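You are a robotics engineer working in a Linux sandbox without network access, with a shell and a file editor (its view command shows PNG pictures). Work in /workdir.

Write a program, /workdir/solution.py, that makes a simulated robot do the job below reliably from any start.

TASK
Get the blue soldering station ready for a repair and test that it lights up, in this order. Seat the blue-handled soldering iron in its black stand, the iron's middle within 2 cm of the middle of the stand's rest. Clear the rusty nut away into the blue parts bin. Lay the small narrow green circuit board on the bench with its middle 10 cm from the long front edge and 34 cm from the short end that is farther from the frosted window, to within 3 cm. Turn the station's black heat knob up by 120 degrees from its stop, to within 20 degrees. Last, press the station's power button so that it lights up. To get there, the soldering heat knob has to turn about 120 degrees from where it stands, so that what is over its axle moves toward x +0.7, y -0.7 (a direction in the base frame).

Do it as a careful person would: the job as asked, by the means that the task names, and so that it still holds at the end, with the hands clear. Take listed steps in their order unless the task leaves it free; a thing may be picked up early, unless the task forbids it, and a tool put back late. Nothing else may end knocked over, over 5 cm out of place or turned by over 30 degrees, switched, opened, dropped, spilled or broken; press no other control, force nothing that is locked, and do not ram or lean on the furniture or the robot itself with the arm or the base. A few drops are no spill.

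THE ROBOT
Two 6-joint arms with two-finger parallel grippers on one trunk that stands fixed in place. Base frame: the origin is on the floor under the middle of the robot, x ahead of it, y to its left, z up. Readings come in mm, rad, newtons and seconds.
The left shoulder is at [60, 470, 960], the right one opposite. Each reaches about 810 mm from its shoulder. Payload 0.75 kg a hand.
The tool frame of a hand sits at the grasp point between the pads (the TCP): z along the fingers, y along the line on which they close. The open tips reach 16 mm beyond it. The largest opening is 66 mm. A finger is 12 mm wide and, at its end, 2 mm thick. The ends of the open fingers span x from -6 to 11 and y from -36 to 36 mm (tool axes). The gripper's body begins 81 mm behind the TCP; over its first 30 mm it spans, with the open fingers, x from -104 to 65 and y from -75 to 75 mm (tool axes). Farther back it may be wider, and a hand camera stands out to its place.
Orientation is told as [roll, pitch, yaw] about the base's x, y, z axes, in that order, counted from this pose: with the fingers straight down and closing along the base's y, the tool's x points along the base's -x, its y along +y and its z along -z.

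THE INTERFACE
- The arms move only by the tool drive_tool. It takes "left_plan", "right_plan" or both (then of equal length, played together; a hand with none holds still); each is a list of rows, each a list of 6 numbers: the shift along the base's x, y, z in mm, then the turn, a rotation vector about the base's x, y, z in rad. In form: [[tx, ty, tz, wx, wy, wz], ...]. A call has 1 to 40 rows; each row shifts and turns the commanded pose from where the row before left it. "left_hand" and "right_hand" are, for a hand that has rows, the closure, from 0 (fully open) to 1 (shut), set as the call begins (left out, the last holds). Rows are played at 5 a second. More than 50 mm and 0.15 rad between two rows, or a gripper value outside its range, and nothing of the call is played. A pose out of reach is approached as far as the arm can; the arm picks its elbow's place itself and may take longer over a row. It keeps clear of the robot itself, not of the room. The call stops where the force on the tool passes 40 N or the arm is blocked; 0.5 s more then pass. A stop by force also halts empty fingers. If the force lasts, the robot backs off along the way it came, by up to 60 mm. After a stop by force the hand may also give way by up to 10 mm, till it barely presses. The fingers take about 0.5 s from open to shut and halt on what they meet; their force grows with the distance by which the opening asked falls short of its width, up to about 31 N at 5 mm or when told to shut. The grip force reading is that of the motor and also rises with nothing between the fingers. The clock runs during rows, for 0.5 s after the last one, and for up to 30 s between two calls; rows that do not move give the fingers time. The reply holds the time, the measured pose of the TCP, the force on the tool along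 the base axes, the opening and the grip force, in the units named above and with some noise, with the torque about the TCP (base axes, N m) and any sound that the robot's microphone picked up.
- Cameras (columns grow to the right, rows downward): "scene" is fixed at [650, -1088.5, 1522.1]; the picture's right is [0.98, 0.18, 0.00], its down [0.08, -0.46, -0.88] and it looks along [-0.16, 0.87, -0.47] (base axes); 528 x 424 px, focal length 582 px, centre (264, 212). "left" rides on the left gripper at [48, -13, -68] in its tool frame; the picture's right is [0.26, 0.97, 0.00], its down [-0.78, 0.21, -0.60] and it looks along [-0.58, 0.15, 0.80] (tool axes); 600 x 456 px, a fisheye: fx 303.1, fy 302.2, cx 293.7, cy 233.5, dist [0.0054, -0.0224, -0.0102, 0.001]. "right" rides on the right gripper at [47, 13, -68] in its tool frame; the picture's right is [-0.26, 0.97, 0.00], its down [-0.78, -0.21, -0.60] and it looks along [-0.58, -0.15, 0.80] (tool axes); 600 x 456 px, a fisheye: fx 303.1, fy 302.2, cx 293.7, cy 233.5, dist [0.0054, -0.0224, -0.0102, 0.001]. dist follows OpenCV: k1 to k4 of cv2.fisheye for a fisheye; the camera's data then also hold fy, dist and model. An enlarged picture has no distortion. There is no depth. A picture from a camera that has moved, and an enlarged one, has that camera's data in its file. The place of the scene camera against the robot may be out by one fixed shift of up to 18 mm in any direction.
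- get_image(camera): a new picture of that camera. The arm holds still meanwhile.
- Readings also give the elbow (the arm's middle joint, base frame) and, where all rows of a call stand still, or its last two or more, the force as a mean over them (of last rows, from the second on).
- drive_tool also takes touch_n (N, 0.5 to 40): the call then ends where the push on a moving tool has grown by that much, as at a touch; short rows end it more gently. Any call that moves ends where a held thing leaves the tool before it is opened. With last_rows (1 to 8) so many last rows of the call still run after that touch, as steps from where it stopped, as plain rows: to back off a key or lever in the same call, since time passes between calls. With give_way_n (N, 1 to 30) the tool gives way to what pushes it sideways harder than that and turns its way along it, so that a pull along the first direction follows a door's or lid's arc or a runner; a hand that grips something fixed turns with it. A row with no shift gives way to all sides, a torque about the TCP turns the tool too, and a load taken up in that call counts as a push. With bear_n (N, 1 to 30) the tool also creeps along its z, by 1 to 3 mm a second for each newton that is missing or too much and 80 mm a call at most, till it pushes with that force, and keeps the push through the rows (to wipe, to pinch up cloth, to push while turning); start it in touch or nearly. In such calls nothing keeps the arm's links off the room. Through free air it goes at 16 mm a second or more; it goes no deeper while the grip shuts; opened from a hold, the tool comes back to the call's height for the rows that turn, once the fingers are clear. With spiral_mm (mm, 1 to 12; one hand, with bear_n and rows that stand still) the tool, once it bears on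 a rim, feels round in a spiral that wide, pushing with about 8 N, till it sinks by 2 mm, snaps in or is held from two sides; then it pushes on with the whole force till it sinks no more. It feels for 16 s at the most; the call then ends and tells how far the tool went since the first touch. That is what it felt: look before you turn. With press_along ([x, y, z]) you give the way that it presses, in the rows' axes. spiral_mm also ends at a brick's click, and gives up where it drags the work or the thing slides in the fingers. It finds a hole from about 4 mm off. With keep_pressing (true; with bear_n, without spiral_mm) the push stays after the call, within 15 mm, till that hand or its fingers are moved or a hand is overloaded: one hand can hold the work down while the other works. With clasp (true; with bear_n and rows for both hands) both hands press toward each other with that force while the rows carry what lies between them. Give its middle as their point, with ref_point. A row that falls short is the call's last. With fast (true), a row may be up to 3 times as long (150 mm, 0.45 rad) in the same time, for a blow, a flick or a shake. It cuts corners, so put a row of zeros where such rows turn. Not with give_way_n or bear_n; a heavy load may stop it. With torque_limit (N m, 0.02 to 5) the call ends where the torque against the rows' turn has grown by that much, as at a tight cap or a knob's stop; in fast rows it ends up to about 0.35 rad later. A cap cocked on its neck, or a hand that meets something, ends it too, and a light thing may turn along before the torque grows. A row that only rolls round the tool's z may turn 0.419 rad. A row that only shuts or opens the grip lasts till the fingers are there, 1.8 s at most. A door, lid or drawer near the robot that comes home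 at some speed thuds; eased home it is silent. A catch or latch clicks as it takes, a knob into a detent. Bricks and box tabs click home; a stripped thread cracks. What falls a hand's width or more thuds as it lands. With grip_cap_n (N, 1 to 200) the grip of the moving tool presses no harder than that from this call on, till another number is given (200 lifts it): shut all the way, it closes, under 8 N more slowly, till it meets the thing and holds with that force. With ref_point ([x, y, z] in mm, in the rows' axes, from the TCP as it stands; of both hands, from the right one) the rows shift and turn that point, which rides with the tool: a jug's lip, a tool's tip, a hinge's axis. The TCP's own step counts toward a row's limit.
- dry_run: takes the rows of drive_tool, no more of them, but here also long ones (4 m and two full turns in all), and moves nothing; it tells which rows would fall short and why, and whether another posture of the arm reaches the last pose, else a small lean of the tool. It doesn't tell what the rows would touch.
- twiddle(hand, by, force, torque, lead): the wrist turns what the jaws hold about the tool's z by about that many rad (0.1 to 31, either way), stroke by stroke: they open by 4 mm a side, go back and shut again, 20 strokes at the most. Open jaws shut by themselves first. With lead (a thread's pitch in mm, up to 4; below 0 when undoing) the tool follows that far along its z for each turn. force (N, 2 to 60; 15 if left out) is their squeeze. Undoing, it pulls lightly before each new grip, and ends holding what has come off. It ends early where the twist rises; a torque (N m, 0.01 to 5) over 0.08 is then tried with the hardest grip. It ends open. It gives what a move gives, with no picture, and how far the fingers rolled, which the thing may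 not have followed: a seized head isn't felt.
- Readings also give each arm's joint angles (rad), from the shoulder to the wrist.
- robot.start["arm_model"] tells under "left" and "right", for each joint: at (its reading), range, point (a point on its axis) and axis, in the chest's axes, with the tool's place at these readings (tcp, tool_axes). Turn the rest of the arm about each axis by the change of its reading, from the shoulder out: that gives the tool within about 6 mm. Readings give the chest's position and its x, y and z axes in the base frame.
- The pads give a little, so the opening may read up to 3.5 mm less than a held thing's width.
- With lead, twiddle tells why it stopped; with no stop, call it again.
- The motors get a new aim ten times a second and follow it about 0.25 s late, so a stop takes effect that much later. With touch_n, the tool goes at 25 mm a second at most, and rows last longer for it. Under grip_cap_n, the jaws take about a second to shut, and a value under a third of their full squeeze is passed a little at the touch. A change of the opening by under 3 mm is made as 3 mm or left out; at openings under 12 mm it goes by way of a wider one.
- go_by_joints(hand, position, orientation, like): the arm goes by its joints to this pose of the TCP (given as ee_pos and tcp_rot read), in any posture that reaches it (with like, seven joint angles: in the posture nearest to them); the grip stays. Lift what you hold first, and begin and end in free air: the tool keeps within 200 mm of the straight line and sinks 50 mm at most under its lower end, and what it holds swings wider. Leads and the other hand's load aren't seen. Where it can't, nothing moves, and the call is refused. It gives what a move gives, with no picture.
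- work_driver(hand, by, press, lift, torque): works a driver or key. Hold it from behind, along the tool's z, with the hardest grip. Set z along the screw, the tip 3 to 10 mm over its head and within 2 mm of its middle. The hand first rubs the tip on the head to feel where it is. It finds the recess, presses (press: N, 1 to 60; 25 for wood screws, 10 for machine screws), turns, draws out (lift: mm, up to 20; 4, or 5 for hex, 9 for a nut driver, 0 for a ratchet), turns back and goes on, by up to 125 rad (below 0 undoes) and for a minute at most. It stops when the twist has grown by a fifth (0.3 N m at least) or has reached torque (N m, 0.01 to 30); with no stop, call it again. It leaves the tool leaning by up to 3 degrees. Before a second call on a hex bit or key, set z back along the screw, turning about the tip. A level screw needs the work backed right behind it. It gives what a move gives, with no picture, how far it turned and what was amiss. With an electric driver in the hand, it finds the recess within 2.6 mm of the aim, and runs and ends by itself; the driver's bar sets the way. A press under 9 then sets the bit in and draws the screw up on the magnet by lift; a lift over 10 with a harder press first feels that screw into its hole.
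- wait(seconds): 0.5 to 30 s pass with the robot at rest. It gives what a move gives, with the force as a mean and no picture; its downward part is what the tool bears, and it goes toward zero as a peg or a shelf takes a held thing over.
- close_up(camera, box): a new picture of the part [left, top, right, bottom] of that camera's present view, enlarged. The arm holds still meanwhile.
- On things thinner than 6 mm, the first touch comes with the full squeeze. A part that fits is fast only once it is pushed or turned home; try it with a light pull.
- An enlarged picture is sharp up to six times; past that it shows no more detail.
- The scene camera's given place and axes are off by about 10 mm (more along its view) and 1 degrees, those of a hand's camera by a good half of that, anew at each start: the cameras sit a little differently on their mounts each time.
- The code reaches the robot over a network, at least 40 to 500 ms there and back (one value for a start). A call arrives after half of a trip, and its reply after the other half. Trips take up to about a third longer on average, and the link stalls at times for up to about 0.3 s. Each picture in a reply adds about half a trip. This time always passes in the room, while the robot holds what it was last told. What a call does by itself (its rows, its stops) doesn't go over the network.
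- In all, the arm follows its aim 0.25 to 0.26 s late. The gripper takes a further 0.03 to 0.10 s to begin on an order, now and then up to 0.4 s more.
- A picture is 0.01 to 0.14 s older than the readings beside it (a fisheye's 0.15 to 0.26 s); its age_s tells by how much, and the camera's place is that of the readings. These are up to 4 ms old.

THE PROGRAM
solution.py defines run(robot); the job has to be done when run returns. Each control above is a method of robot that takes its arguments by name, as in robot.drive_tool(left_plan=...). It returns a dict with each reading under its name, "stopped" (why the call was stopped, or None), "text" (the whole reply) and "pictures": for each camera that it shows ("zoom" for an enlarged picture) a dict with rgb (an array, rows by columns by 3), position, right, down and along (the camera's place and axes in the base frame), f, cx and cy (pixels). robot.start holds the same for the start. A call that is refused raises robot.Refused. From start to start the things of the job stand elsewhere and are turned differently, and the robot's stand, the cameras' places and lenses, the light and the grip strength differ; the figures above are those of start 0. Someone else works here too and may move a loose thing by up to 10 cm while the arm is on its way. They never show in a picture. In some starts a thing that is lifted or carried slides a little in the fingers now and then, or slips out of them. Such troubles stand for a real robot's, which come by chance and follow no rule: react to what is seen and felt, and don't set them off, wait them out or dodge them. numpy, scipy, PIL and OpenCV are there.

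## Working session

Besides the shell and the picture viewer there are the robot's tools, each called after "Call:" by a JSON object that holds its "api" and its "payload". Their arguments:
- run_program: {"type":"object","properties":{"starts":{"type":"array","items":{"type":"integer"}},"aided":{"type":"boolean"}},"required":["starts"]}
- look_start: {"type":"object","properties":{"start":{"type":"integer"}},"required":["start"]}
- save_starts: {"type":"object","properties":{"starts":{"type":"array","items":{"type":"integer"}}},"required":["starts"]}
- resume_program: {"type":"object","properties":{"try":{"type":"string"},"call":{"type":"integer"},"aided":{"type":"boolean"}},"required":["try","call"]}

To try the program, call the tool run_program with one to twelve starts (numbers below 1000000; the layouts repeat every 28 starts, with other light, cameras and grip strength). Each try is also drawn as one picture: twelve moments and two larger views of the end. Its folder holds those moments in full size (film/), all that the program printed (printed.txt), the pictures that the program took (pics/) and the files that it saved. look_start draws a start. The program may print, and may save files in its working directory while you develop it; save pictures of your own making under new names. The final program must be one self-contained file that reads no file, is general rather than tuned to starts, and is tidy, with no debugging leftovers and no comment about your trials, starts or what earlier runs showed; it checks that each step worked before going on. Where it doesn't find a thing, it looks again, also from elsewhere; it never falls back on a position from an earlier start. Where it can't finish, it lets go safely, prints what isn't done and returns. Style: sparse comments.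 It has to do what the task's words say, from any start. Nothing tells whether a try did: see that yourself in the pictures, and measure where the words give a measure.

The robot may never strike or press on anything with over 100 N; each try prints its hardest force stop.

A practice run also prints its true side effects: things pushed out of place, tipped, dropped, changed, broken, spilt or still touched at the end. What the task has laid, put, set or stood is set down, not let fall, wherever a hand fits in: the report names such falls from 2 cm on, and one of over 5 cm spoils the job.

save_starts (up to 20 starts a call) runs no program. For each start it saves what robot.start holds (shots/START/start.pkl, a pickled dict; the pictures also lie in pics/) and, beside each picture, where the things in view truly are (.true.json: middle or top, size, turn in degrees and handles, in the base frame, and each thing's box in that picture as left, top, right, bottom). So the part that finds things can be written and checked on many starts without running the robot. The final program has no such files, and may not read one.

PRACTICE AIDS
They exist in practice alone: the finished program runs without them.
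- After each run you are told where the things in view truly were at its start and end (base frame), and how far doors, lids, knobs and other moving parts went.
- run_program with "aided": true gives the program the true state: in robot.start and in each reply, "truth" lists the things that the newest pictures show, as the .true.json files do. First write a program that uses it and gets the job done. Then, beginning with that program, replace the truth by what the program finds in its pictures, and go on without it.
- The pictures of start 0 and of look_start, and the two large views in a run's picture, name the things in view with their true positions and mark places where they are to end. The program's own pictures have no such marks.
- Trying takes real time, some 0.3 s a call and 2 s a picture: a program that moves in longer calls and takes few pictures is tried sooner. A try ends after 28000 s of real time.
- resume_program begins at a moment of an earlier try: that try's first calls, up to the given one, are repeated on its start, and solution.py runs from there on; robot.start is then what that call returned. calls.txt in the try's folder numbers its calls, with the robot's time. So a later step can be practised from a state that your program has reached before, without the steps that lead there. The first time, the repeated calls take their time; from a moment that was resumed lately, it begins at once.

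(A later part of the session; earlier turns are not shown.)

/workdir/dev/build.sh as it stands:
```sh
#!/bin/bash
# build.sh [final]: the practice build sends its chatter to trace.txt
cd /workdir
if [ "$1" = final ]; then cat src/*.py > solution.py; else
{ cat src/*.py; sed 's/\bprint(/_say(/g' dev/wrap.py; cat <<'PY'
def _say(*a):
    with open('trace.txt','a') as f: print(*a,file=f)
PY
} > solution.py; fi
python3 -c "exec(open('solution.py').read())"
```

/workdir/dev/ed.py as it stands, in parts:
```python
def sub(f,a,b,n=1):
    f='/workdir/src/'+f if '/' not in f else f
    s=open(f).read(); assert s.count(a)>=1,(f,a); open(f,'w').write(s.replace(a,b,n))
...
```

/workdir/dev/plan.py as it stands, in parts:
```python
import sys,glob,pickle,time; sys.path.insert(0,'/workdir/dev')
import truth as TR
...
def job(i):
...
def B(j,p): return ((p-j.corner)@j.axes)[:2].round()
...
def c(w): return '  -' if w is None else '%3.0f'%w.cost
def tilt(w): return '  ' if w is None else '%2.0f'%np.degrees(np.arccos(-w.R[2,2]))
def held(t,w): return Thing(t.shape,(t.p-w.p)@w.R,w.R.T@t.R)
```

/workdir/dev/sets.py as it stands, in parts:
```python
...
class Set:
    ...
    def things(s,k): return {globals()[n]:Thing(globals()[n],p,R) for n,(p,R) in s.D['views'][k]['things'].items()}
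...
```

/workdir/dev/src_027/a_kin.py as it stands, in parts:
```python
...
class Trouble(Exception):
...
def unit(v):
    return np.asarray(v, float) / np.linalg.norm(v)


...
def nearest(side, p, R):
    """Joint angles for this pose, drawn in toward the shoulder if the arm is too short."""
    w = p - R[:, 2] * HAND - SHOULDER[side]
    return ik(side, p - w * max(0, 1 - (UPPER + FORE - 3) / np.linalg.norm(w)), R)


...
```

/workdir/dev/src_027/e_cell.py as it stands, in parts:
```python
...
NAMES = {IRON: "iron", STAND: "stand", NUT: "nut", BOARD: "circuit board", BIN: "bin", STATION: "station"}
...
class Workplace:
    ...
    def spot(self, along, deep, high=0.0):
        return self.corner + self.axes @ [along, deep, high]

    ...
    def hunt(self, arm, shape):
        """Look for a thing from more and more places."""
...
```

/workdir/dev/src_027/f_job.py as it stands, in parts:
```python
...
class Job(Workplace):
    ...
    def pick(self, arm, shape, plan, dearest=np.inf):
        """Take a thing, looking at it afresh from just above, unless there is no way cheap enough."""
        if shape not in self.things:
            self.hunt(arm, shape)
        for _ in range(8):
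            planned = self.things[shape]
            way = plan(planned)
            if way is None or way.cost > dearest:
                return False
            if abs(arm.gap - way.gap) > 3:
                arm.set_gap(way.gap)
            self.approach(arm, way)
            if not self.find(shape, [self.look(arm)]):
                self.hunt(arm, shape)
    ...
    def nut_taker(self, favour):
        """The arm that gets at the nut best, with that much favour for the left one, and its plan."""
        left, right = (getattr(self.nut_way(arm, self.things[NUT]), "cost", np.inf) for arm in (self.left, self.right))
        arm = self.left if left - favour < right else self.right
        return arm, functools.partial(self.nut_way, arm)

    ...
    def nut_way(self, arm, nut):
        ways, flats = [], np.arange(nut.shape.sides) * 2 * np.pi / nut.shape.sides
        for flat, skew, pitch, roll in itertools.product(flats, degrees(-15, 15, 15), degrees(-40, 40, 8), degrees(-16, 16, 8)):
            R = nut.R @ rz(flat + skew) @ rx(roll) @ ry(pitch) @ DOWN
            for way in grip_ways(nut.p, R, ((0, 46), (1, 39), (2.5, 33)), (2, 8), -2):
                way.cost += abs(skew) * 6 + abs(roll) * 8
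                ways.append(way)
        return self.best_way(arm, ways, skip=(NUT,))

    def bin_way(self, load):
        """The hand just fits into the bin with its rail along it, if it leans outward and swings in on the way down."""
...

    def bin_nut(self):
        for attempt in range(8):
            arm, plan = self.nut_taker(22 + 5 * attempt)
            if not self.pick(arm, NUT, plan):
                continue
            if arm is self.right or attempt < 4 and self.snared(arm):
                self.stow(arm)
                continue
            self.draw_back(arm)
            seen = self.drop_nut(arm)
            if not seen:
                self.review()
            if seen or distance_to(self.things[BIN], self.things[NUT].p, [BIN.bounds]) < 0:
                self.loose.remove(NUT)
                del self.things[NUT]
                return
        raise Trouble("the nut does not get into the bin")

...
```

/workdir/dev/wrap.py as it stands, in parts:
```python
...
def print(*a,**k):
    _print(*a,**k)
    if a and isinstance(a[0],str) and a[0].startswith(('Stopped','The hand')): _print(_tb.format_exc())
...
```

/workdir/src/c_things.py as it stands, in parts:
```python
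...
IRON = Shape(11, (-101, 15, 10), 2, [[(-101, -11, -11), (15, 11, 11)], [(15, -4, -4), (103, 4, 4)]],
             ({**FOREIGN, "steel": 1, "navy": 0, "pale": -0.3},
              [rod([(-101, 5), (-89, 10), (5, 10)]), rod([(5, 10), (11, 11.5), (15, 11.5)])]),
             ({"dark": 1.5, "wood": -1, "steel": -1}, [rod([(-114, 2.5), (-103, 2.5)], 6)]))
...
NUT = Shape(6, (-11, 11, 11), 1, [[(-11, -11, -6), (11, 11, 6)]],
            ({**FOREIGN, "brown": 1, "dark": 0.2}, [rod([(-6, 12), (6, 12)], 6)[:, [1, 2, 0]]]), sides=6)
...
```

View /workdir/runs/027_start146/film.png

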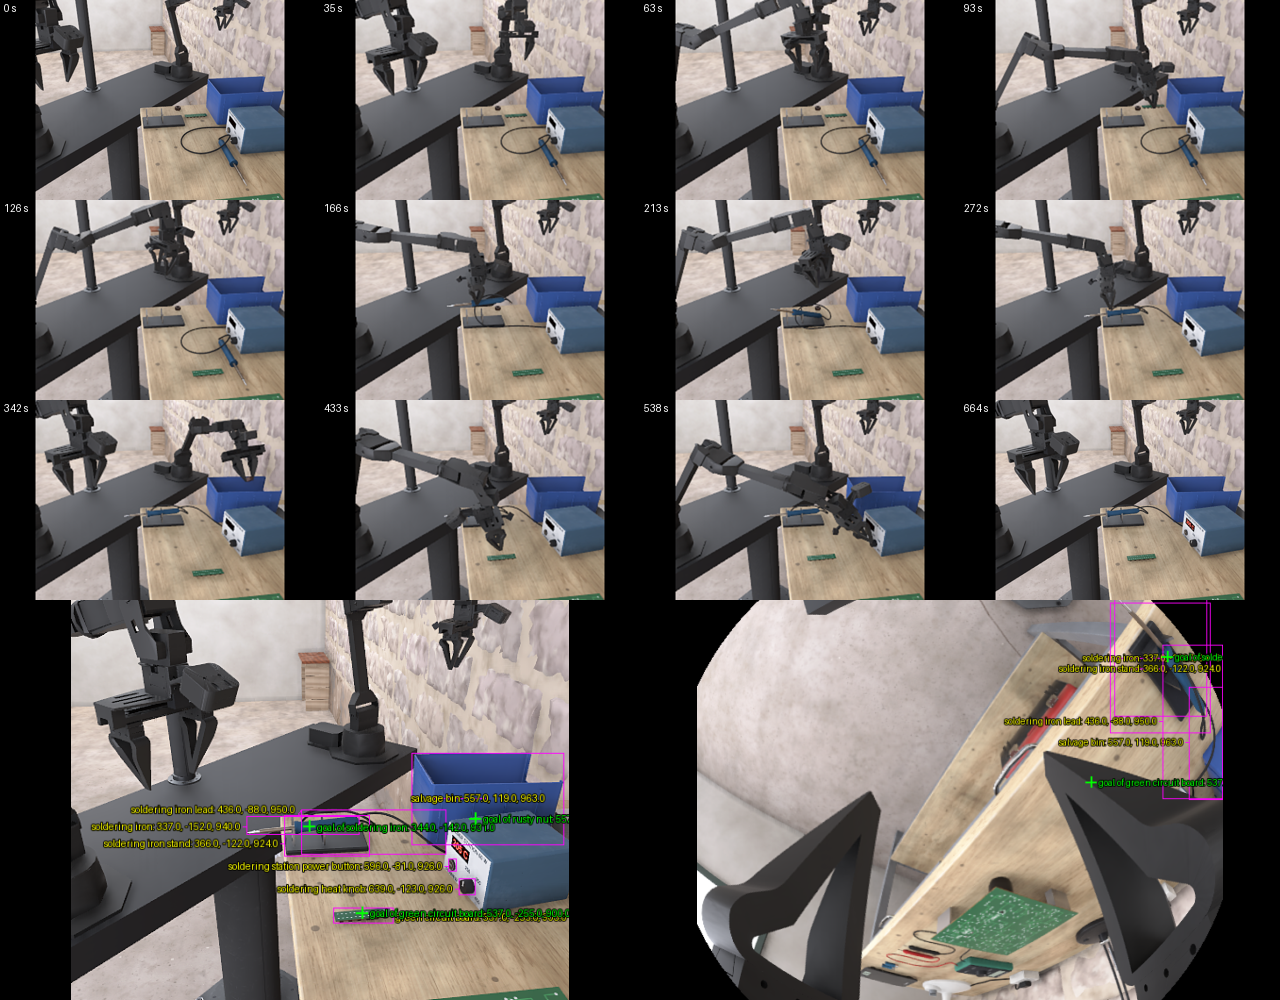

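```bash
cd /workdir; python3 - <<'EOF'
import sys; sys.path.insert(0,'/workdir/dev')
from ed import *
sub('f_job.py','''            self.hunt(arm, shape)
        raise Trouble(f"the {NAMES[shape]} could not be gripped")
''','''            self.hunt(arm, shape)
        return False
''')
sub('f_job.py','''        """Take a thing, looking at it afresh from just above, unless there is no way cheap enough."""''',
'''        """Take a thing by a way that is cheap enough, looking at it afresh from just above; whether it is held."""''')
sub('f_job.py','''        ways, flats = [], np.arange(nut.shape.sides) * 2 * np.pi / nut.shape.sides
''','''        """The hand is located by the bench's grain, so its camera had best look inward."""
        ways, flats, inward = [], np.arange(nut.shape.sides) * 2 * np.pi / nut.shape.sides, unit(self.spot(300, 150) - nut.p)
''')
sub('f_job.py','''                way.cost += abs(skew) * 6 + abs(roll) * 8
''','''                way.cost += abs(skew) * 6 + abs(roll) * 8 + 1 + R[:, 0] @ inward
''')
sub('f_job.py','''    def bin_nut(self):
        for attempt in range(8):
            arm, plan = self.nut_taker(22 + 5 * attempt)
            if not self.pick(arm, NUT, plan):
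                continue
''','''    def bin_nut(self):
        baffled = None
        for attempt in range(8):
            arm, plan = self.nut_taker({None: 22 + 5 * attempt, self.left: -100, self.right: 100}[baffled])
            baffled = None if self.pick(arm, NUT, plan) else arm
            if baffled:
                continue
''')
EOF
cat > dev/p15.py <<'EOF'
exec(open('/workdir/dev/plan.py').read())
for i in range(int(sys.argv[1]),int(sys.argv[2])):
    j=job(i); t=time.time(); del j.things[IRON]
    out=f'{i:2d} nut {B(j,j.things[NUT].p)}'
    for a in (j.left,j.right):
        w=j.nut_way(a,j.things[NUT]); out+=f' | {a.side} {c(w)} tilt {tilt(w)}'
        if w:
            out+=f' x {(w.R[:,0]@j.axes*10).round()} q5 {nearest(a.side,w.p,w.R)[5]:.1f}'
            if a is j.left:
                a.load=held(j.things[NUT],w); s=j.bin_way(a.load); a.load=None; out+=f' bin {c(s)}'
    print(out,flush=True)
EOF
(python3 dev/p15.py 0 14 > /tmp/a.txt 2>&1 &  python3 dev/p15.py 14 28 > /tmp/b.txt 2>&1; wait); cat /tmp/a.txt /tmp/b.txt
```

```text
 0 nut [ 54. 161.] | left   5 tilt 16 x [-9.  2. -3.] q5 0.1 bin  19 | right   6 tilt 18 x [-9.  4.  3.] q5 1.9
 1 nut [ 30. 174.] | left   0 tilt  0 x [-9.  3.  0.] q5 0.3 bin   3 | right   5 tilt 24 x [ 2. -9. -4.] q5 0.0
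 2 nut [ 80. 194.] | left  12 tilt 40 x [-5. -6. -6.] q5 -1.2 bin  15 | right   5 tilt 24 x [4. 8. 4.] q5 -2.5
 3 nut [ 31. 154.] | left   1 tilt  8 x [-10.   3.  -1.] q5 -0.0 bin   3 | right   0 tilt  0 x [-10.   3.   0.] q5 2.1
 4 nut [ 88. 152.] | left   5 tilt 16 x [-8.  6. -3.] q5 0.5 bin   6 | right   1 tilt  0 x [ 1. 10.  0.] q5 -2.9
 5 nut [ 78. 237.] | left  11 tilt 33 x [1. 8. 5.] q5 1.4 bin   7 | right   7 tilt 32 x [ 0. -8. -5.] q5 0.1
 6 nut [ 34. 146.] | left   1 tilt  8 x [-9. -4. -1.] q5 -0.6 bin   6 | right   0 tilt  0 x [-9. -4.  0.] q5 1.4
 7 nut [ 69. 175.] | left   2 tilt 16 x [-9. -4. -3.] q5 -0.7 bin   5 | right   0 tilt  0 x [-8.  6.  0.] q5 2.4
 8 nut [ 19. 225.] | left   4 tilt 24 x [2. 9. 4.] q5 1.6 bin   5 | right  19 tilt 41 x [2. 7. 6.] q5 -2.6
 9 nut [102. 133.] | left   4 tilt 24 x [-9. -3. -4.] q5 -0.7 bin   6 | right   0 tilt  0 x [-10.  -3.   0.] q5 1.4
10 nut [ 49. 165.] | left   1 tilt  8 x [-10.   2.  -1.] q5 0.0 bin   1 | right   1 tilt  8 x [-10.   2.   1.] q5 1.9
11 nut [ 31. 152.] | left   0 tilt  0 x [-10.  -0.   0.] q5 -0.2 bin   3 | right   2 tilt 16 x [-5.  8.  3.] q5 2.7
12 nut [ 44. 133.] | left   6 tilt 24 x [-8. -5. -4.] q5 -0.9 bin  13 | right   1 tilt  8 x [ -2. -10.  -1.] q5 0.4
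13 nut [10. 42.] | left   0 tilt  0 x [-5. -9.  0.] q5 -1.4 bin   9 | right   0 tilt  0 x [-10.   0.   0.] q5 1.9
14 nut [ 91. 148.] | left   3 tilt 16 x [-9.  3. -3.] q5 0.1 bin   2 | right   0 tilt  0 x [-10.   3.   0.] q5 2.0
15 nut [ 90. 168.] | left  13 tilt 32 x [-8. -1. -5.] q5 -0.5 bin  27 | right   4 tilt  0 x [-9.  4.  0.] q5 2.0
16 nut [146. 180.] | left   7 tilt 32 x [-8. -1. -5.] q5 -0.4 bin   6 | right   1 tilt  8 x [-4.  9.  1.] q5 2.7
17 nut [ 27. 228.] | left   8 tilt 32 x [-7. -5. -5.] q5 -1.2 bin  27 | right   4 tilt 24 x [1. 9. 4.] q5 -2.8
18 nut [ 13. 181.] | left   0 tilt  0 x [-6.  8.  0.] q5 0.9 bin  12 | right  11 tilt 40 x [-1. -8. -6.] q5 0.5
19 nut [ 23. 155.] | left   0 tilt  0 x [-9.  4.  0.] q5 0.3 bin   3 | right   3 tilt 16 x [  1. -10.  -3.] q5 0.2
20 nut [ 52. 235.] | left   8 tilt 32 x [3. 8. 5.] q5 1.5 bin   6 | right   6 tilt 24 x [3. 9. 4.] q5 -2.5
21 nut [ 51. 165.] | left   1 tilt  8 x [-9.  4. -1.] q5 0.3 bin   6 | right   1 tilt  8 x [-9.  4.  1.] q5 2.1
22 nut [ 46. 161.] | left   7 tilt 24 x [-8. -4. -4.] q5 -0.8 bin  12 | right   1 tilt  8 x [-9.  3.  1.] q5 1.9
23 nut [101. 157.] | left   3 tilt 24 x [-9.  0. -4.] q5 -0.3 bin   2 | right   0 tilt  0 x [-10.   0.   0.] q5 1.7
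24 nut [101. 177.] | left   4 tilt 24 x [-9. -0. -4.] q5 -0.3 bin   6 | right   1 tilt  8 x [-5.  8.  1.] q5 2.6
25 nut [ 67. 208.] | left   4 tilt 24 x [-9. -3. -4.] q5 -0.6 bin   2 | right   2 tilt 16 x [-7.  7.  3.] q5 2.4
26 nut [ 81. 194.] | left  12 tilt 40 x [-6. -5. -6.] q5 -1.2 bin  21 | right   4 tilt 24 x [-2.  9.  4.] q5 2.8
27 nut [ 95. 236.] | left  20 tilt 41 x [5. 6. 6.] q5 1.8 bin  59 | right   8 tilt 32 x [-0. -8. -5.] q5 0.1
```

```bash
cd /workdir; dev/build.sh
```

```text
(no output)
```

Call:
{"api": "run_program", "payload": {"starts": [104,115,112,114,119,120,122,125,127,129,130,134], "aided": true}}

```text
start 104: the program ran to its end; ended at 495 s after 218 calls; force stops 0; side effects: none; picture: runs/028_start104/film.png
truly, at the start (base frame, mm): soldering iron middle [509.0, -286.0, 911.0], turned -45.0 degrees; iron stand top [452.0, -35.0, 931.0], turned 135.0 degrees; rusty nut middle [429.0, 44.0, 906.0], turned -124.0 degrees; salvage bin middle [566.0, 113.0, 962.0], turned 135.0 degrees; green circuit board middle [285.0, -60.0, 903.0], turned 45.0 degrees; soldering heat knob middle [635.0, -109.0, 926.0], turned to 0.0 degrees (shut 0.0, open 240.0); soldering station power button middle [597.0, -62.0, 926.0], slid to -0.0 (shut 0.0, open 2.0); soldering iron lead middle [473.0, -146.0, 908.0]; soldering iron stand middle [431.0, -57.0, 924.0], turned 135.0 degrees
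truly, at the end (base frame, mm): soldering iron middle [448.0, -74.0, 940.0], turned -151.0 degrees; iron stand top [454.0, -69.0, 931.0], turned 116.0 degrees; rusty nut middle [597.0, 91.0, 910.0], turned 157.0 degrees; salvage bin middle [566.0, 113.0, 963.0], turned 135.0 degrees; green circuit board middle [538.0, -258.0, 903.0], turned 45.0 degrees; soldering heat knob middle [633.0, -108.0, 926.0], turned to 117.7 degrees (shut 0.0, open 240.0); soldering station power button middle [596.0, -61.0, 926.0], slid to -0.0 (shut 0.0, open 2.0); soldering iron stand middle [427.0, -82.0, 924.0], turned 116.0 degrees; soldering iron lead middle [497.0, -58.0, 950.0]
truly, parts that move: soldering heat knob turns from 0 (shut) to 240 (open) degrees: 0 at the start, 0 to 127.4 on the way, 117.7 at the end; soldering station power button slides from 0 (shut) to 2 (open) mm: -0 at the start, -0 to 0.7 on the way, -0 at the end

start 115: the program ran to its end; ended at 526 s after 228 calls; force stops 0; side effects: none; picture: runs/028_start115/film.png
truly, at the start (base frame, mm): soldering iron middle [500.0, -376.0, 911.0], turned -45.0 degrees; iron stand top [354.0, -223.0, 931.0], turned 27.0 degrees; rusty nut middle [322.0, -33.0, 906.0], turned -150.0 degrees; salvage bin middle [535.0, 105.0, 962.0], turned -41.0 degrees; green circuit board middle [252.0, -132.0, 903.0], turned 45.0 degrees; test bench top top [947.0, -424.0, 900.0], turned -45.0 degrees; soldering heat knob middle [600.0, -144.0, 926.0], turned to 0.0 degrees (shut 0.0, open 240.0); soldering station power button middle [562.0, -98.0, 926.0], slid to -0.0 (shut 0.0, open 2.0); soldering iron stand middle [340.0, -196.0, 924.0], turned 27.0 degrees; soldering iron lead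 middle [412.0, -102.0, 904.0]
truly, at the end (base frame, mm): soldering iron middle [365.0, -227.0, 943.0], turned -55.0 degrees; iron stand top [357.0, -221.0, 931.0], turned 27.0 degrees; rusty nut middle [570.0, 73.0, 910.0], turned 175.0 degrees; salvage bin middle [535.0, 105.0, 963.0], turned -41.0 degrees; green circuit board middle [502.0, -294.0, 903.0], turned 15.0 degrees; test bench top top [947.0, -424.0, 900.0], turned -45.0 degrees; soldering heat knob middle [599.0, -144.0, 926.0], turned to 118.0 degrees (shut 0.0, open 240.0); soldering station power button middle [561.0, -98.0, 926.0], slid to -0.0 (shut 0.0, open 2.0); soldering iron stand middle [343.0, -194.0, 924.0], turned 27.0 degrees
truly, parts that move: soldering heat knob turns from 0 (shut) to 240 (open) degrees: 0 at the start, 0 to 118 on the way, 118 at the end; soldering station power button slides from 0 (shut) to 2 (open) mm: -0 at the start, -0 to 0.7 on the way, -0 at the end

start 112: the program ran to its end; ended at 605 s after 233 calls; force stops 0; side effects: none; picture: runs/028_start112/film.png
truly, at the start (base frame, mm): soldering iron middle [568.0, -285.0, 911.0], turned -44.0 degrees; iron stand top [514.0, -97.0, 931.0], turned -107.0 degrees; rusty nut middle [449.0, -9.0, 906.0], turned 21.0 degrees; salvage bin middle [628.0, 146.0, 962.0], turned 123.0 degrees; green circuit board middle [405.0, -1.0, 903.0], turned 45.0 degrees; soldering heat knob middle [706.0, -108.0, 926.0], turned to 0.0 degrees (shut 0.0, open 240.0); soldering station power button middle [668.0, -62.0, 926.0], slid to -0.0 (shut 0.0, open 2.0)
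truly, at the end (base frame, mm): soldering iron middle [524.0, -96.0, 936.0], turned -14.0 degrees; iron stand top [516.0, -95.0, 931.0], turned -106.0 degrees; rusty nut middle [657.0, 104.0, 910.0], turned 61.0 degrees; salvage bin middle [627.0, 145.0, 963.0], turned 123.0 degrees; green circuit board middle [608.0, -260.0, 903.0], turned 45.0 degrees; soldering heat knob middle [713.0, -110.0, 926.0], turned to 116.6 degrees (shut 0.0, open 240.0); soldering station power button middle [672.0, -65.0, 926.0], slid to -0.0 (shut 0.0, open 2.0); soldering iron stand middle [545.0, -104.0, 924.0], turned -106.0 degrees
truly, parts that move: soldering heat knob turns from 0 (shut) to 240 (open) degrees: 0 at the start, 0 to 116.6 on the way, 116.6 at the end; soldering station power button slides from 0 (shut) to 2 (open) mm: -0 at the start, -0 to 0.5 on the way, -0 at the end; left test bench drawer slides from 0 (shut) to 415 (open) mm: 0 at the start, 0 to 0 on the way, 0 at the end

start 114: the program ran to its end; ended at 685 s after 318 calls; force stops 4, the hardest at 40 N; side effects: none; picture: runs/028_start114/film.png
truly, at the start (base frame, mm): soldering iron middle [695.0, -147.0, 911.0], turned -45.0 degrees; iron stand top [418.0, -145.0, 931.0], turned -44.0 degrees; rusty nut middle [491.0, -4.0, 906.0], turned -72.0 degrees; salvage bin middle [598.0, 112.0, 962.0], turned -43.0 degrees; green circuit board middle [363.0, -110.0, 903.0], turned 45.0 degrees; soldering heat knob middle [706.0, -108.0, 926.0], turned to 0.0 degrees (shut 0.0, open 240.0); soldering station power button middle [668.0, -62.0, 926.0], slid to -0.0 (shut 0.0, open 2.0); soldering iron stand middle [439.0, -124.0, 924.0], turned -44.0 degrees
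truly, at the end (base frame, mm): soldering iron middle [405.0, -150.0, 937.0], turned -135.0 degrees; iron stand top [415.0, -142.0, 931.0], turned -42.0 degrees; rusty nut middle [632.0, 81.0, 910.0], turned -103.0 degrees; salvage bin middle [598.0, 110.0, 963.0], turned -43.0 degrees; green circuit board middle [605.0, -259.0, 903.0], turned 45.0 degrees; soldering heat knob middle [704.0, -109.0, 926.0], turned to 115.2 degrees (shut 0.0, open 240.0); soldering station power button middle [666.0, -63.0, 926.0], slid to -0.0 (shut 0.0, open 2.0); soldering iron stand middle [435.0, -120.0, 924.0], turned -42.0 degrees
truly, parts that move: soldering heat knob turns from 0 (shut) to 240 (open) degrees: 0 at the start, 0 to 115.2 on the way, 115.2 at the end; soldering station power button slides from 0 (shut) to 2 (open) mm: -0 at the start, -0 to 0.6 on the way, -0 at the end; left test bench drawer slides from 0 (shut) to 415 (open) mm: 0 at the start, 0 to 0 on the way, 0 at the end

start 119: the program ran to its end; ended at 590 s after 243 calls; force stops 0; side effects: none; picture: runs/028_start119/film.png
truly, at the start (base frame, mm): soldering iron middle [490.0, -297.0, 911.0], turned -45.0 degrees; iron stand top [321.0, -200.0, 931.0], turned 54.0 degrees; rusty nut middle [364.0, -45.0, 906.0], turned -112.0 degrees; salvage bin middle [530.0, 78.0, 962.0], turned 135.0 degrees; green circuit board middle [282.0, -46.0, 903.0], turned 45.0 degrees; soldering heat knob middle [600.0, -144.0, 926.0], turned to 0.0 degrees (shut 0.0, open 240.0); soldering station power button middle [562.0, -97.0, 926.0], slid to -0.0 (shut 0.0, open 2.0); soldering iron stand middle [297.0, -182.0, 924.0], turned 54.0 degrees; soldering iron lead middle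 [455.0, -174.0, 909.0]
truly, at the end (base frame, mm): soldering iron middle [331.0, -209.0, 936.0], turned -37.0 degrees; iron stand top [321.0, -201.0, 931.0], turned 55.0 degrees; rusty nut middle [565.0, 45.0, 910.0], turned -119.0 degrees; salvage bin middle [530.0, 78.0, 963.0], turned 135.0 degrees; green circuit board middle [503.0, -296.0, 903.0], turned 75.0 degrees; soldering heat knob middle [597.0, -143.0, 926.0], turned to 114.6 degrees (shut 0.0, open 240.0); soldering station power button middle [560.0, -96.0, 926.0], slid to -0.0 (shut 0.0, open 2.0); soldering iron stand middle [296.0, -183.0, 924.0], turned 55.0 degrees; soldering iron lead middle [364.0, -115.0, 928.0]
truly, parts that move: soldering heat knob turns from 0 (shut) to 240 (open) degrees: 0 at the start, 0 to 114.6 on the way, 114.6 at the end; soldering station power button slides from 0 (shut) to 2 (open) mm: -0 at the start, -0 to 1.1 on the way, -0 at the end

start 120: the program ran to its end; ended at 721 s after 302 calls; force stops 11, the hardest at 40 N; side effects: none; picture: runs/028_start120/film.png
truly, at the start (base frame, mm): soldering iron middle [597.0, -289.0, 911.0], turned -45.0 degrees; iron stand top [469.0, -54.0, 931.0], turned 153.0 degrees; rusty nut middle [470.0, 132.0, 906.0], turned -177.0 degrees; salvage bin middle [616.0, 204.0, 962.0], turned 134.0 degrees; green circuit board middle [402.0, 36.0, 903.0], turned 45.0 degrees; soldering heat knob middle [706.0, -38.0, 926.0], turned to 0.0 degrees (shut 0.0, open 240.0); soldering station power button middle [668.0, 9.0, 926.0], slid to -0.0 (shut 0.0, open 2.0); soldering iron stand middle [455.0, -81.0, 924.0], turned 153.0 degrees; soldering iron lead middle [550.0, -103.0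, 908.0]
truly, at the end (base frame, mm): soldering iron middle [464.0, -64.0, 936.0], turned -118.0 degrees; iron stand top [467.0, -57.0, 931.0], turned 153.0 degrees; rusty nut middle [659.0, 168.0, 910.0], turned -80.0 degrees; salvage bin middle [616.0, 204.0, 963.0], turned 134.0 degrees; green circuit board middle [601.0, -194.0, 903.0], turned 45.0 degrees; soldering heat knob middle [707.0, -37.0, 926.0], turned to 110.3 degrees (shut 0.0, open 240.0); soldering station power button middle [669.0, 10.0, 926.0], slid to -0.0 (shut 0.0, open 2.0); soldering iron stand middle [454.0, -84.0, 924.0], turned 153.0 degrees
truly, parts that move: soldering heat knob turns from 0 (shut) to 240 (open) degrees: 0 at the start, 0 to 110.3 on the way, 110.3 at the end; soldering station power button slides from 0 (shut) to 2 (open) mm: -0 at the start, -0 to 1.5 on the way, -0 at the end; left test bench drawer slides from 0 (shut) to 415 (open) mm: 0 at the start, 0 to 0 on the way, 0 at the end

start 122: the program ran to its end; ended at 578 s after 210 calls; force stops 0; side effects: none; picture: runs/028_start122/film.png
truly, at the start (base frame, mm): soldering iron middle [622.0, -118.0, 912.0], turned -45.0 degrees; iron stand top [449.0, -104.0, 931.0], turned 122.0 degrees; rusty nut middle [377.0, -2.0, 906.0], turned 33.0 degrees; salvage bin middle [550.0, 146.0, 962.0], turned -51.0 degrees; green circuit board middle [335.0, 7.0, 903.0], turned 45.0 degrees; soldering heat knob middle [635.0, -108.0, 926.0], turned to -0.0 degrees (shut 0.0, open 240.0); soldering station power button middle [597.0, -62.0, 926.0], slid to -0.0 (shut 0.0, open 2.0)
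truly, at the end (base frame, mm): soldering iron middle [439.0, -112.0, 936.0], turned -149.0 degrees; iron stand top [446.0, -107.0, 931.0], turned 121.0 degrees; rusty nut middle [593.0, 123.0, 910.0], turned 36.0 degrees; salvage bin middle [549.0, 145.0, 963.0], turned -51.0 degrees; green circuit board middle [539.0, -256.0, 903.0], turned 45.0 degrees; soldering heat knob middle [635.0, -108.0, 926.0], turned to 116.1 degrees (shut 0.0, open 240.0); soldering station power button middle [597.0, -62.0, 926.0], slid to -0.0 (shut 0.0, open 2.0); soldering iron stand middle [420.0, -123.0, 924.0], turned 121.0 degrees
truly, parts that move: soldering heat knob turns from 0 (shut) to 240 (open) degrees: -0 at the start, -0 to 116.1 on the way, 116.1 at the end; soldering station power button slides from 0 (shut) to 2 (open) mm: -0 at the start, -0 to 1.2 on the way, -0 at the end; left test bench drawer slides from 0 (shut) to 415 (open) mm: 0 at the start, 0 to 0 on the way, 0 at the end

start 125: the program ran to its end; ended at 549 s after 230 calls; force stops 0; side effects: none; picture: runs/028_start125/film.png
truly, at the start (base frame, mm): soldering iron middle [585.0, -314.0, 911.0], turned -45.0 degrees; iron stand top [513.0, -73.0, 931.0], turned 11.0 degrees; rusty nut middle [299.0, -26.0, 906.0], turned 44.0 degrees; salvage bin middle [601.0, 148.0, 962.0], turned 135.0 degrees; green circuit board middle [407.0, 15.0, 903.0], turned 45.0 degrees; soldering heat knob middle [671.0, -73.0, 926.0], turned to 0.0 degrees (shut 0.0, open 240.0); soldering station power button middle [632.0, -27.0, 926.0], slid to -0.0 (shut 0.0, open 2.0); soldering iron lead middle [493.0, -115.0, 907.0]; soldering iron stand middle [507.0, -43.0, 924.0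], turned 11.0 degrees
truly, at the end (base frame, mm): soldering iron middle [518.0, -84.0, 937.0], turned -76.0 degrees; iron stand top [514.0, -72.0, 931.0], turned 11.0 degrees; rusty nut middle [631.0, 120.0, 910.0], turned -20.0 degrees; salvage bin middle [601.0, 148.0, 963.0], turned 135.0 degrees; green circuit board middle [571.0, -224.0, 903.0], turned 45.0 degrees; soldering heat knob middle [672.0, -74.0, 926.0], turned to 113.6 degrees (shut 0.0, open 240.0); soldering station power button middle [633.0, -28.0, 926.0], slid to -0.0 (shut 0.0, open 2.0)
truly, parts that move: soldering heat knob turns from 0 (shut) to 240 (open) degrees: 0 at the start, 0 to 113.6 on the way, 113.6 at the end; soldering station power button slides from 0 (shut) to 2 (open) mm: -0 at the start, -0 to 1.4 on the way, -0 at the end; left test bench drawer slides from 0 (shut) to 415 (open) mm: 0 at the start, 0 to 0 on the way, 0 at the end

start 127: the program ran to its end; ended at 556 s after 219 calls; force stops 0; side effects: none; picture: runs/028_start127/film.png
truly, at the start (base frame, mm): soldering iron middle [507.0, -388.0, 911.0], turned -45.0 degrees; iron stand top [401.0, -183.0, 931.0], turned -132.0 degrees; rusty nut middle [409.0, -100.0, 906.0], turned 125.0 degrees; salvage bin middle [566.0, 42.0, 962.0], turned 135.0 degrees; green circuit board middle [359.0, -98.0, 903.0], turned 45.0 degrees; soldering heat knob middle [635.0, -179.0, 926.0], turned to 0.0 degrees (shut 0.0, open 240.0); soldering station power button middle [597.0, -133.0, 926.0], slid to -0.0 (shut 0.0, open 2.0); soldering iron stand middle [424.0, -203.0, 924.0], turned -132.0 degrees; soldering iron lead middle [427.0, -207.0, 907.0]
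truly, at the end (base frame, mm): soldering iron middle [412.0, -189.0, 936.0], turned -40.0 degrees; iron stand top [405.0, -185.0, 931.0], turned -132.0 degrees; rusty nut middle [597.0, 18.0, 910.0], turned 137.0 degrees; salvage bin middle [566.0, 42.0, 963.0], turned 135.0 degrees; green circuit board middle [537.0, -328.0, 903.0], turned 44.0 degrees; soldering heat knob middle [636.0, -179.0, 926.0], turned to 118.3 degrees (shut 0.0, open 240.0); soldering station power button middle [597.0, -133.0, 926.0], slid to -0.0 (shut 0.0, open 2.0); soldering iron stand middle [427.0, -205.0, 924.0], turned -132.0 degrees; soldering iron lead middle [409.0, -164.0, 921.0]
truly, parts that move: soldering heat knob turns from 0 (shut) to 240 (open) degrees: 0 at the start, 0 to 118.3 on the way, 118.3 at the end; soldering station power button slides from 0 (shut) to 2 (open) mm: -0 at the start, -0 to 1.2 on the way, -0 at the end; left test bench drawer slides from 0 (shut) to 415 (open) mm: 0 at the start, 0 to 0 on the way, 0 at the end

start 129: the program ran to its end; ended at 816 s after 313 calls; force stops 0; side effects: none; picture: runs/028_start129/film.png
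truly, at the start (base frame, mm): soldering iron middle [482.0, -383.0, 911.0], turned -44.0 degrees; iron stand top [490.0, -150.0, 931.0], turned 102.0 degrees; rusty nut middle [407.0, -13.0, 906.0], turned -51.0 degrees; salvage bin middle [566.0, 42.0, 962.0], turned 135.0 degrees; green circuit board middle [338.0, -132.0, 903.0], turned 45.0 degrees; soldering heat knob middle [635.0, -179.0, 926.0], turned to 0.0 degrees (shut 0.0, open 240.0); soldering station power button middle [597.0, -133.0, 926.0], slid to -0.0 (shut 0.0, open 2.0); soldering iron lead middle [407.0, -139.0, 904.0]; soldering iron stand middle [460.0, -156.0, 924.0], turned 102.0 degrees
truly, at the end (base frame, mm): soldering iron middle [489.0, -178.0, 939.0], turned -6.0 degrees; iron stand top [477.0, -176.0, 931.0], turned 83.0 degrees; rusty nut middle [598.0, 15.0, 910.0], turned -46.0 degrees; salvage bin middle [566.0, 42.0, 963.0], turned 135.0 degrees; green circuit board middle [536.0, -328.0, 903.0], turned 44.0 degrees; soldering heat knob middle [636.0, -180.0, 926.0], turned to 117.2 degrees (shut 0.0, open 240.0); soldering station power button middle [598.0, -133.0, 926.0], slid to -0.0 (shut 0.0, open 2.0); soldering iron stand middle [448.0, -173.0, 924.0], turned 83.0 degrees; soldering iron lead middle [397.0, -80.0, 907.0]
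truly, parts that move: soldering heat knob turns from 0 (shut) to 240 (open) degrees: 0 at the start, 0 to 117.2 on the way, 117.2 at the end; soldering station power button slides from 0 (shut) to 2 (open) mm: -0 at the start, -0 to 0.9 on the way, -0 at the end; left test bench drawer slides from 0 (shut) to 415 (open) mm: 0 at the start, 0 to 0 on the way, 0 at the end

start 130: the program ran to its end; ended at 730 s after 258 calls; force stops 0; side effects: none; picture: runs/028_start130/film.png
truly, at the start (base frame, mm): soldering iron middle [642.0, -229.0, 911.0], turned -45.0 degrees; iron stand top [459.0, -15.0, 931.0], turned -42.0 degrees; rusty nut middle [434.0, 105.0, 906.0], turned -65.0 degrees; salvage bin middle [636.0, 184.0, 962.0], turned 135.0 degrees; green circuit board middle [348.0, 4.0, 903.0], turned 45.0 degrees; test bench top top [1054.0, -318.0, 900.0], turned -45.0 degrees; soldering heat knob middle [706.0, -38.0, 926.0], turned to 0.0 degrees (shut 0.0, open 240.0); soldering station power button middle [668.0, 9.0, 926.0], slid to -0.0 (shut 0.0, open 2.0)
truly, at the end (base frame, mm): soldering iron middle [448.0, -19.0, 936.0], turned -124.0 degrees; iron stand top [454.0, -8.0, 931.0], turned -37.0 degrees; rusty nut middle [347.0, -12.0, 906.0], turned -62.0 degrees; salvage bin middle [637.0, 185.0, 963.0], turned 135.0 degrees; green circuit board middle [615.0, -278.0, 903.0], turned 16.0 degrees; soldering heat knob middle [706.0, -38.0, 926.0], turned to 0.0 degrees (shut 0.0, open 240.0); soldering station power button middle [668.0, 9.0, 926.0], slid to -0.0 (shut 0.0, open 2.0)
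truly, parts that move: soldering heat knob turns from 0 (shut) to 240 (open) degrees: 0 at the start, 0 to 0 on the way, 0 at the end; soldering station power button slides from 0 (shut) to 2 (open) mm: -0 at the start, -0 to -0 on the way, -0 at the end; left test bench drawer slides from 0 (shut) to 415 (open) mm: 0 at the start, 0 to 0 on the way, 0 at the end
Stopped: the nut does not get into the bin. Not done: nut in the bin, circuit board in its place, heat knob turned up, station switched on.

start 134: the program ran to its end; ended at 536 s after 220 calls; force stops 0; side effects: none; picture: runs/028_start134/film.png
truly, at the start (base frame, mm): soldering iron middle [570.0, -350.0, 911.0], turned -45.0 degrees; iron stand top [434.0, -191.0, 931.0], turned 94.0 degrees; rusty nut middle [373.0, -74.0, 906.0], turned -35.0 degrees; salvage bin middle [537.0, 54.0, 962.0], turned 143.0 degrees; green circuit board middle [287.0, -158.0, 903.0], turned 45.0 degrees; test bench top top [983.0, -460.0, 900.0], turned -45.0 degrees; soldering heat knob middle [635.0, -179.0, 926.0], turned to 0.0 degrees (shut 0.0, open 240.0); soldering station power button middle [597.0, -133.0, 926.0], slid to -0.0 (shut 0.0, open 2.0); soldering iron stand middle [404.0, -193.0, 924.0], turned 94.0 degrees; soldering iron lead middle [487.0, -129.0, 960.0]
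truly, at the end (base frame, mm): soldering iron middle [448.0, -188.0, 936.0], turned 6.0 degrees; iron stand top [435.0, -190.0, 931.0], turned 94.0 degrees; rusty nut middle [571.0, 22.0, 910.0], turned -36.0 degrees; salvage bin middle [539.0, 56.0, 963.0], turned 143.0 degrees; green circuit board middle [537.0, -328.0, 903.0], turned 46.0 degrees; soldering heat knob middle [634.0, -179.0, 926.0], turned to 115.6 degrees (shut 0.0, open 240.0); soldering station power button middle [596.0, -133.0, 926.0], slid to -0.0 (shut 0.0, open 2.0); soldering iron stand middle [405.0, -192.0, 924.0], turned 94.0 degrees; soldering iron lead middle [446.0, -150.0, 937.0]
truly, parts that move: soldering heat knob turns from 0 (shut) to 240 (open) degrees: 0 at the start, 0 to 115.6 on the way, 115.6 at the end; soldering station power button slides from 0 (shut) to 2 (open) mm: -0 at the start, -0 to 0.6 on the way, -0 at the end; left test bench drawer slides from 0 (shut) to 415 (open) mm: 0 at the start, 0 to 0 on the way, 0 at the end
```

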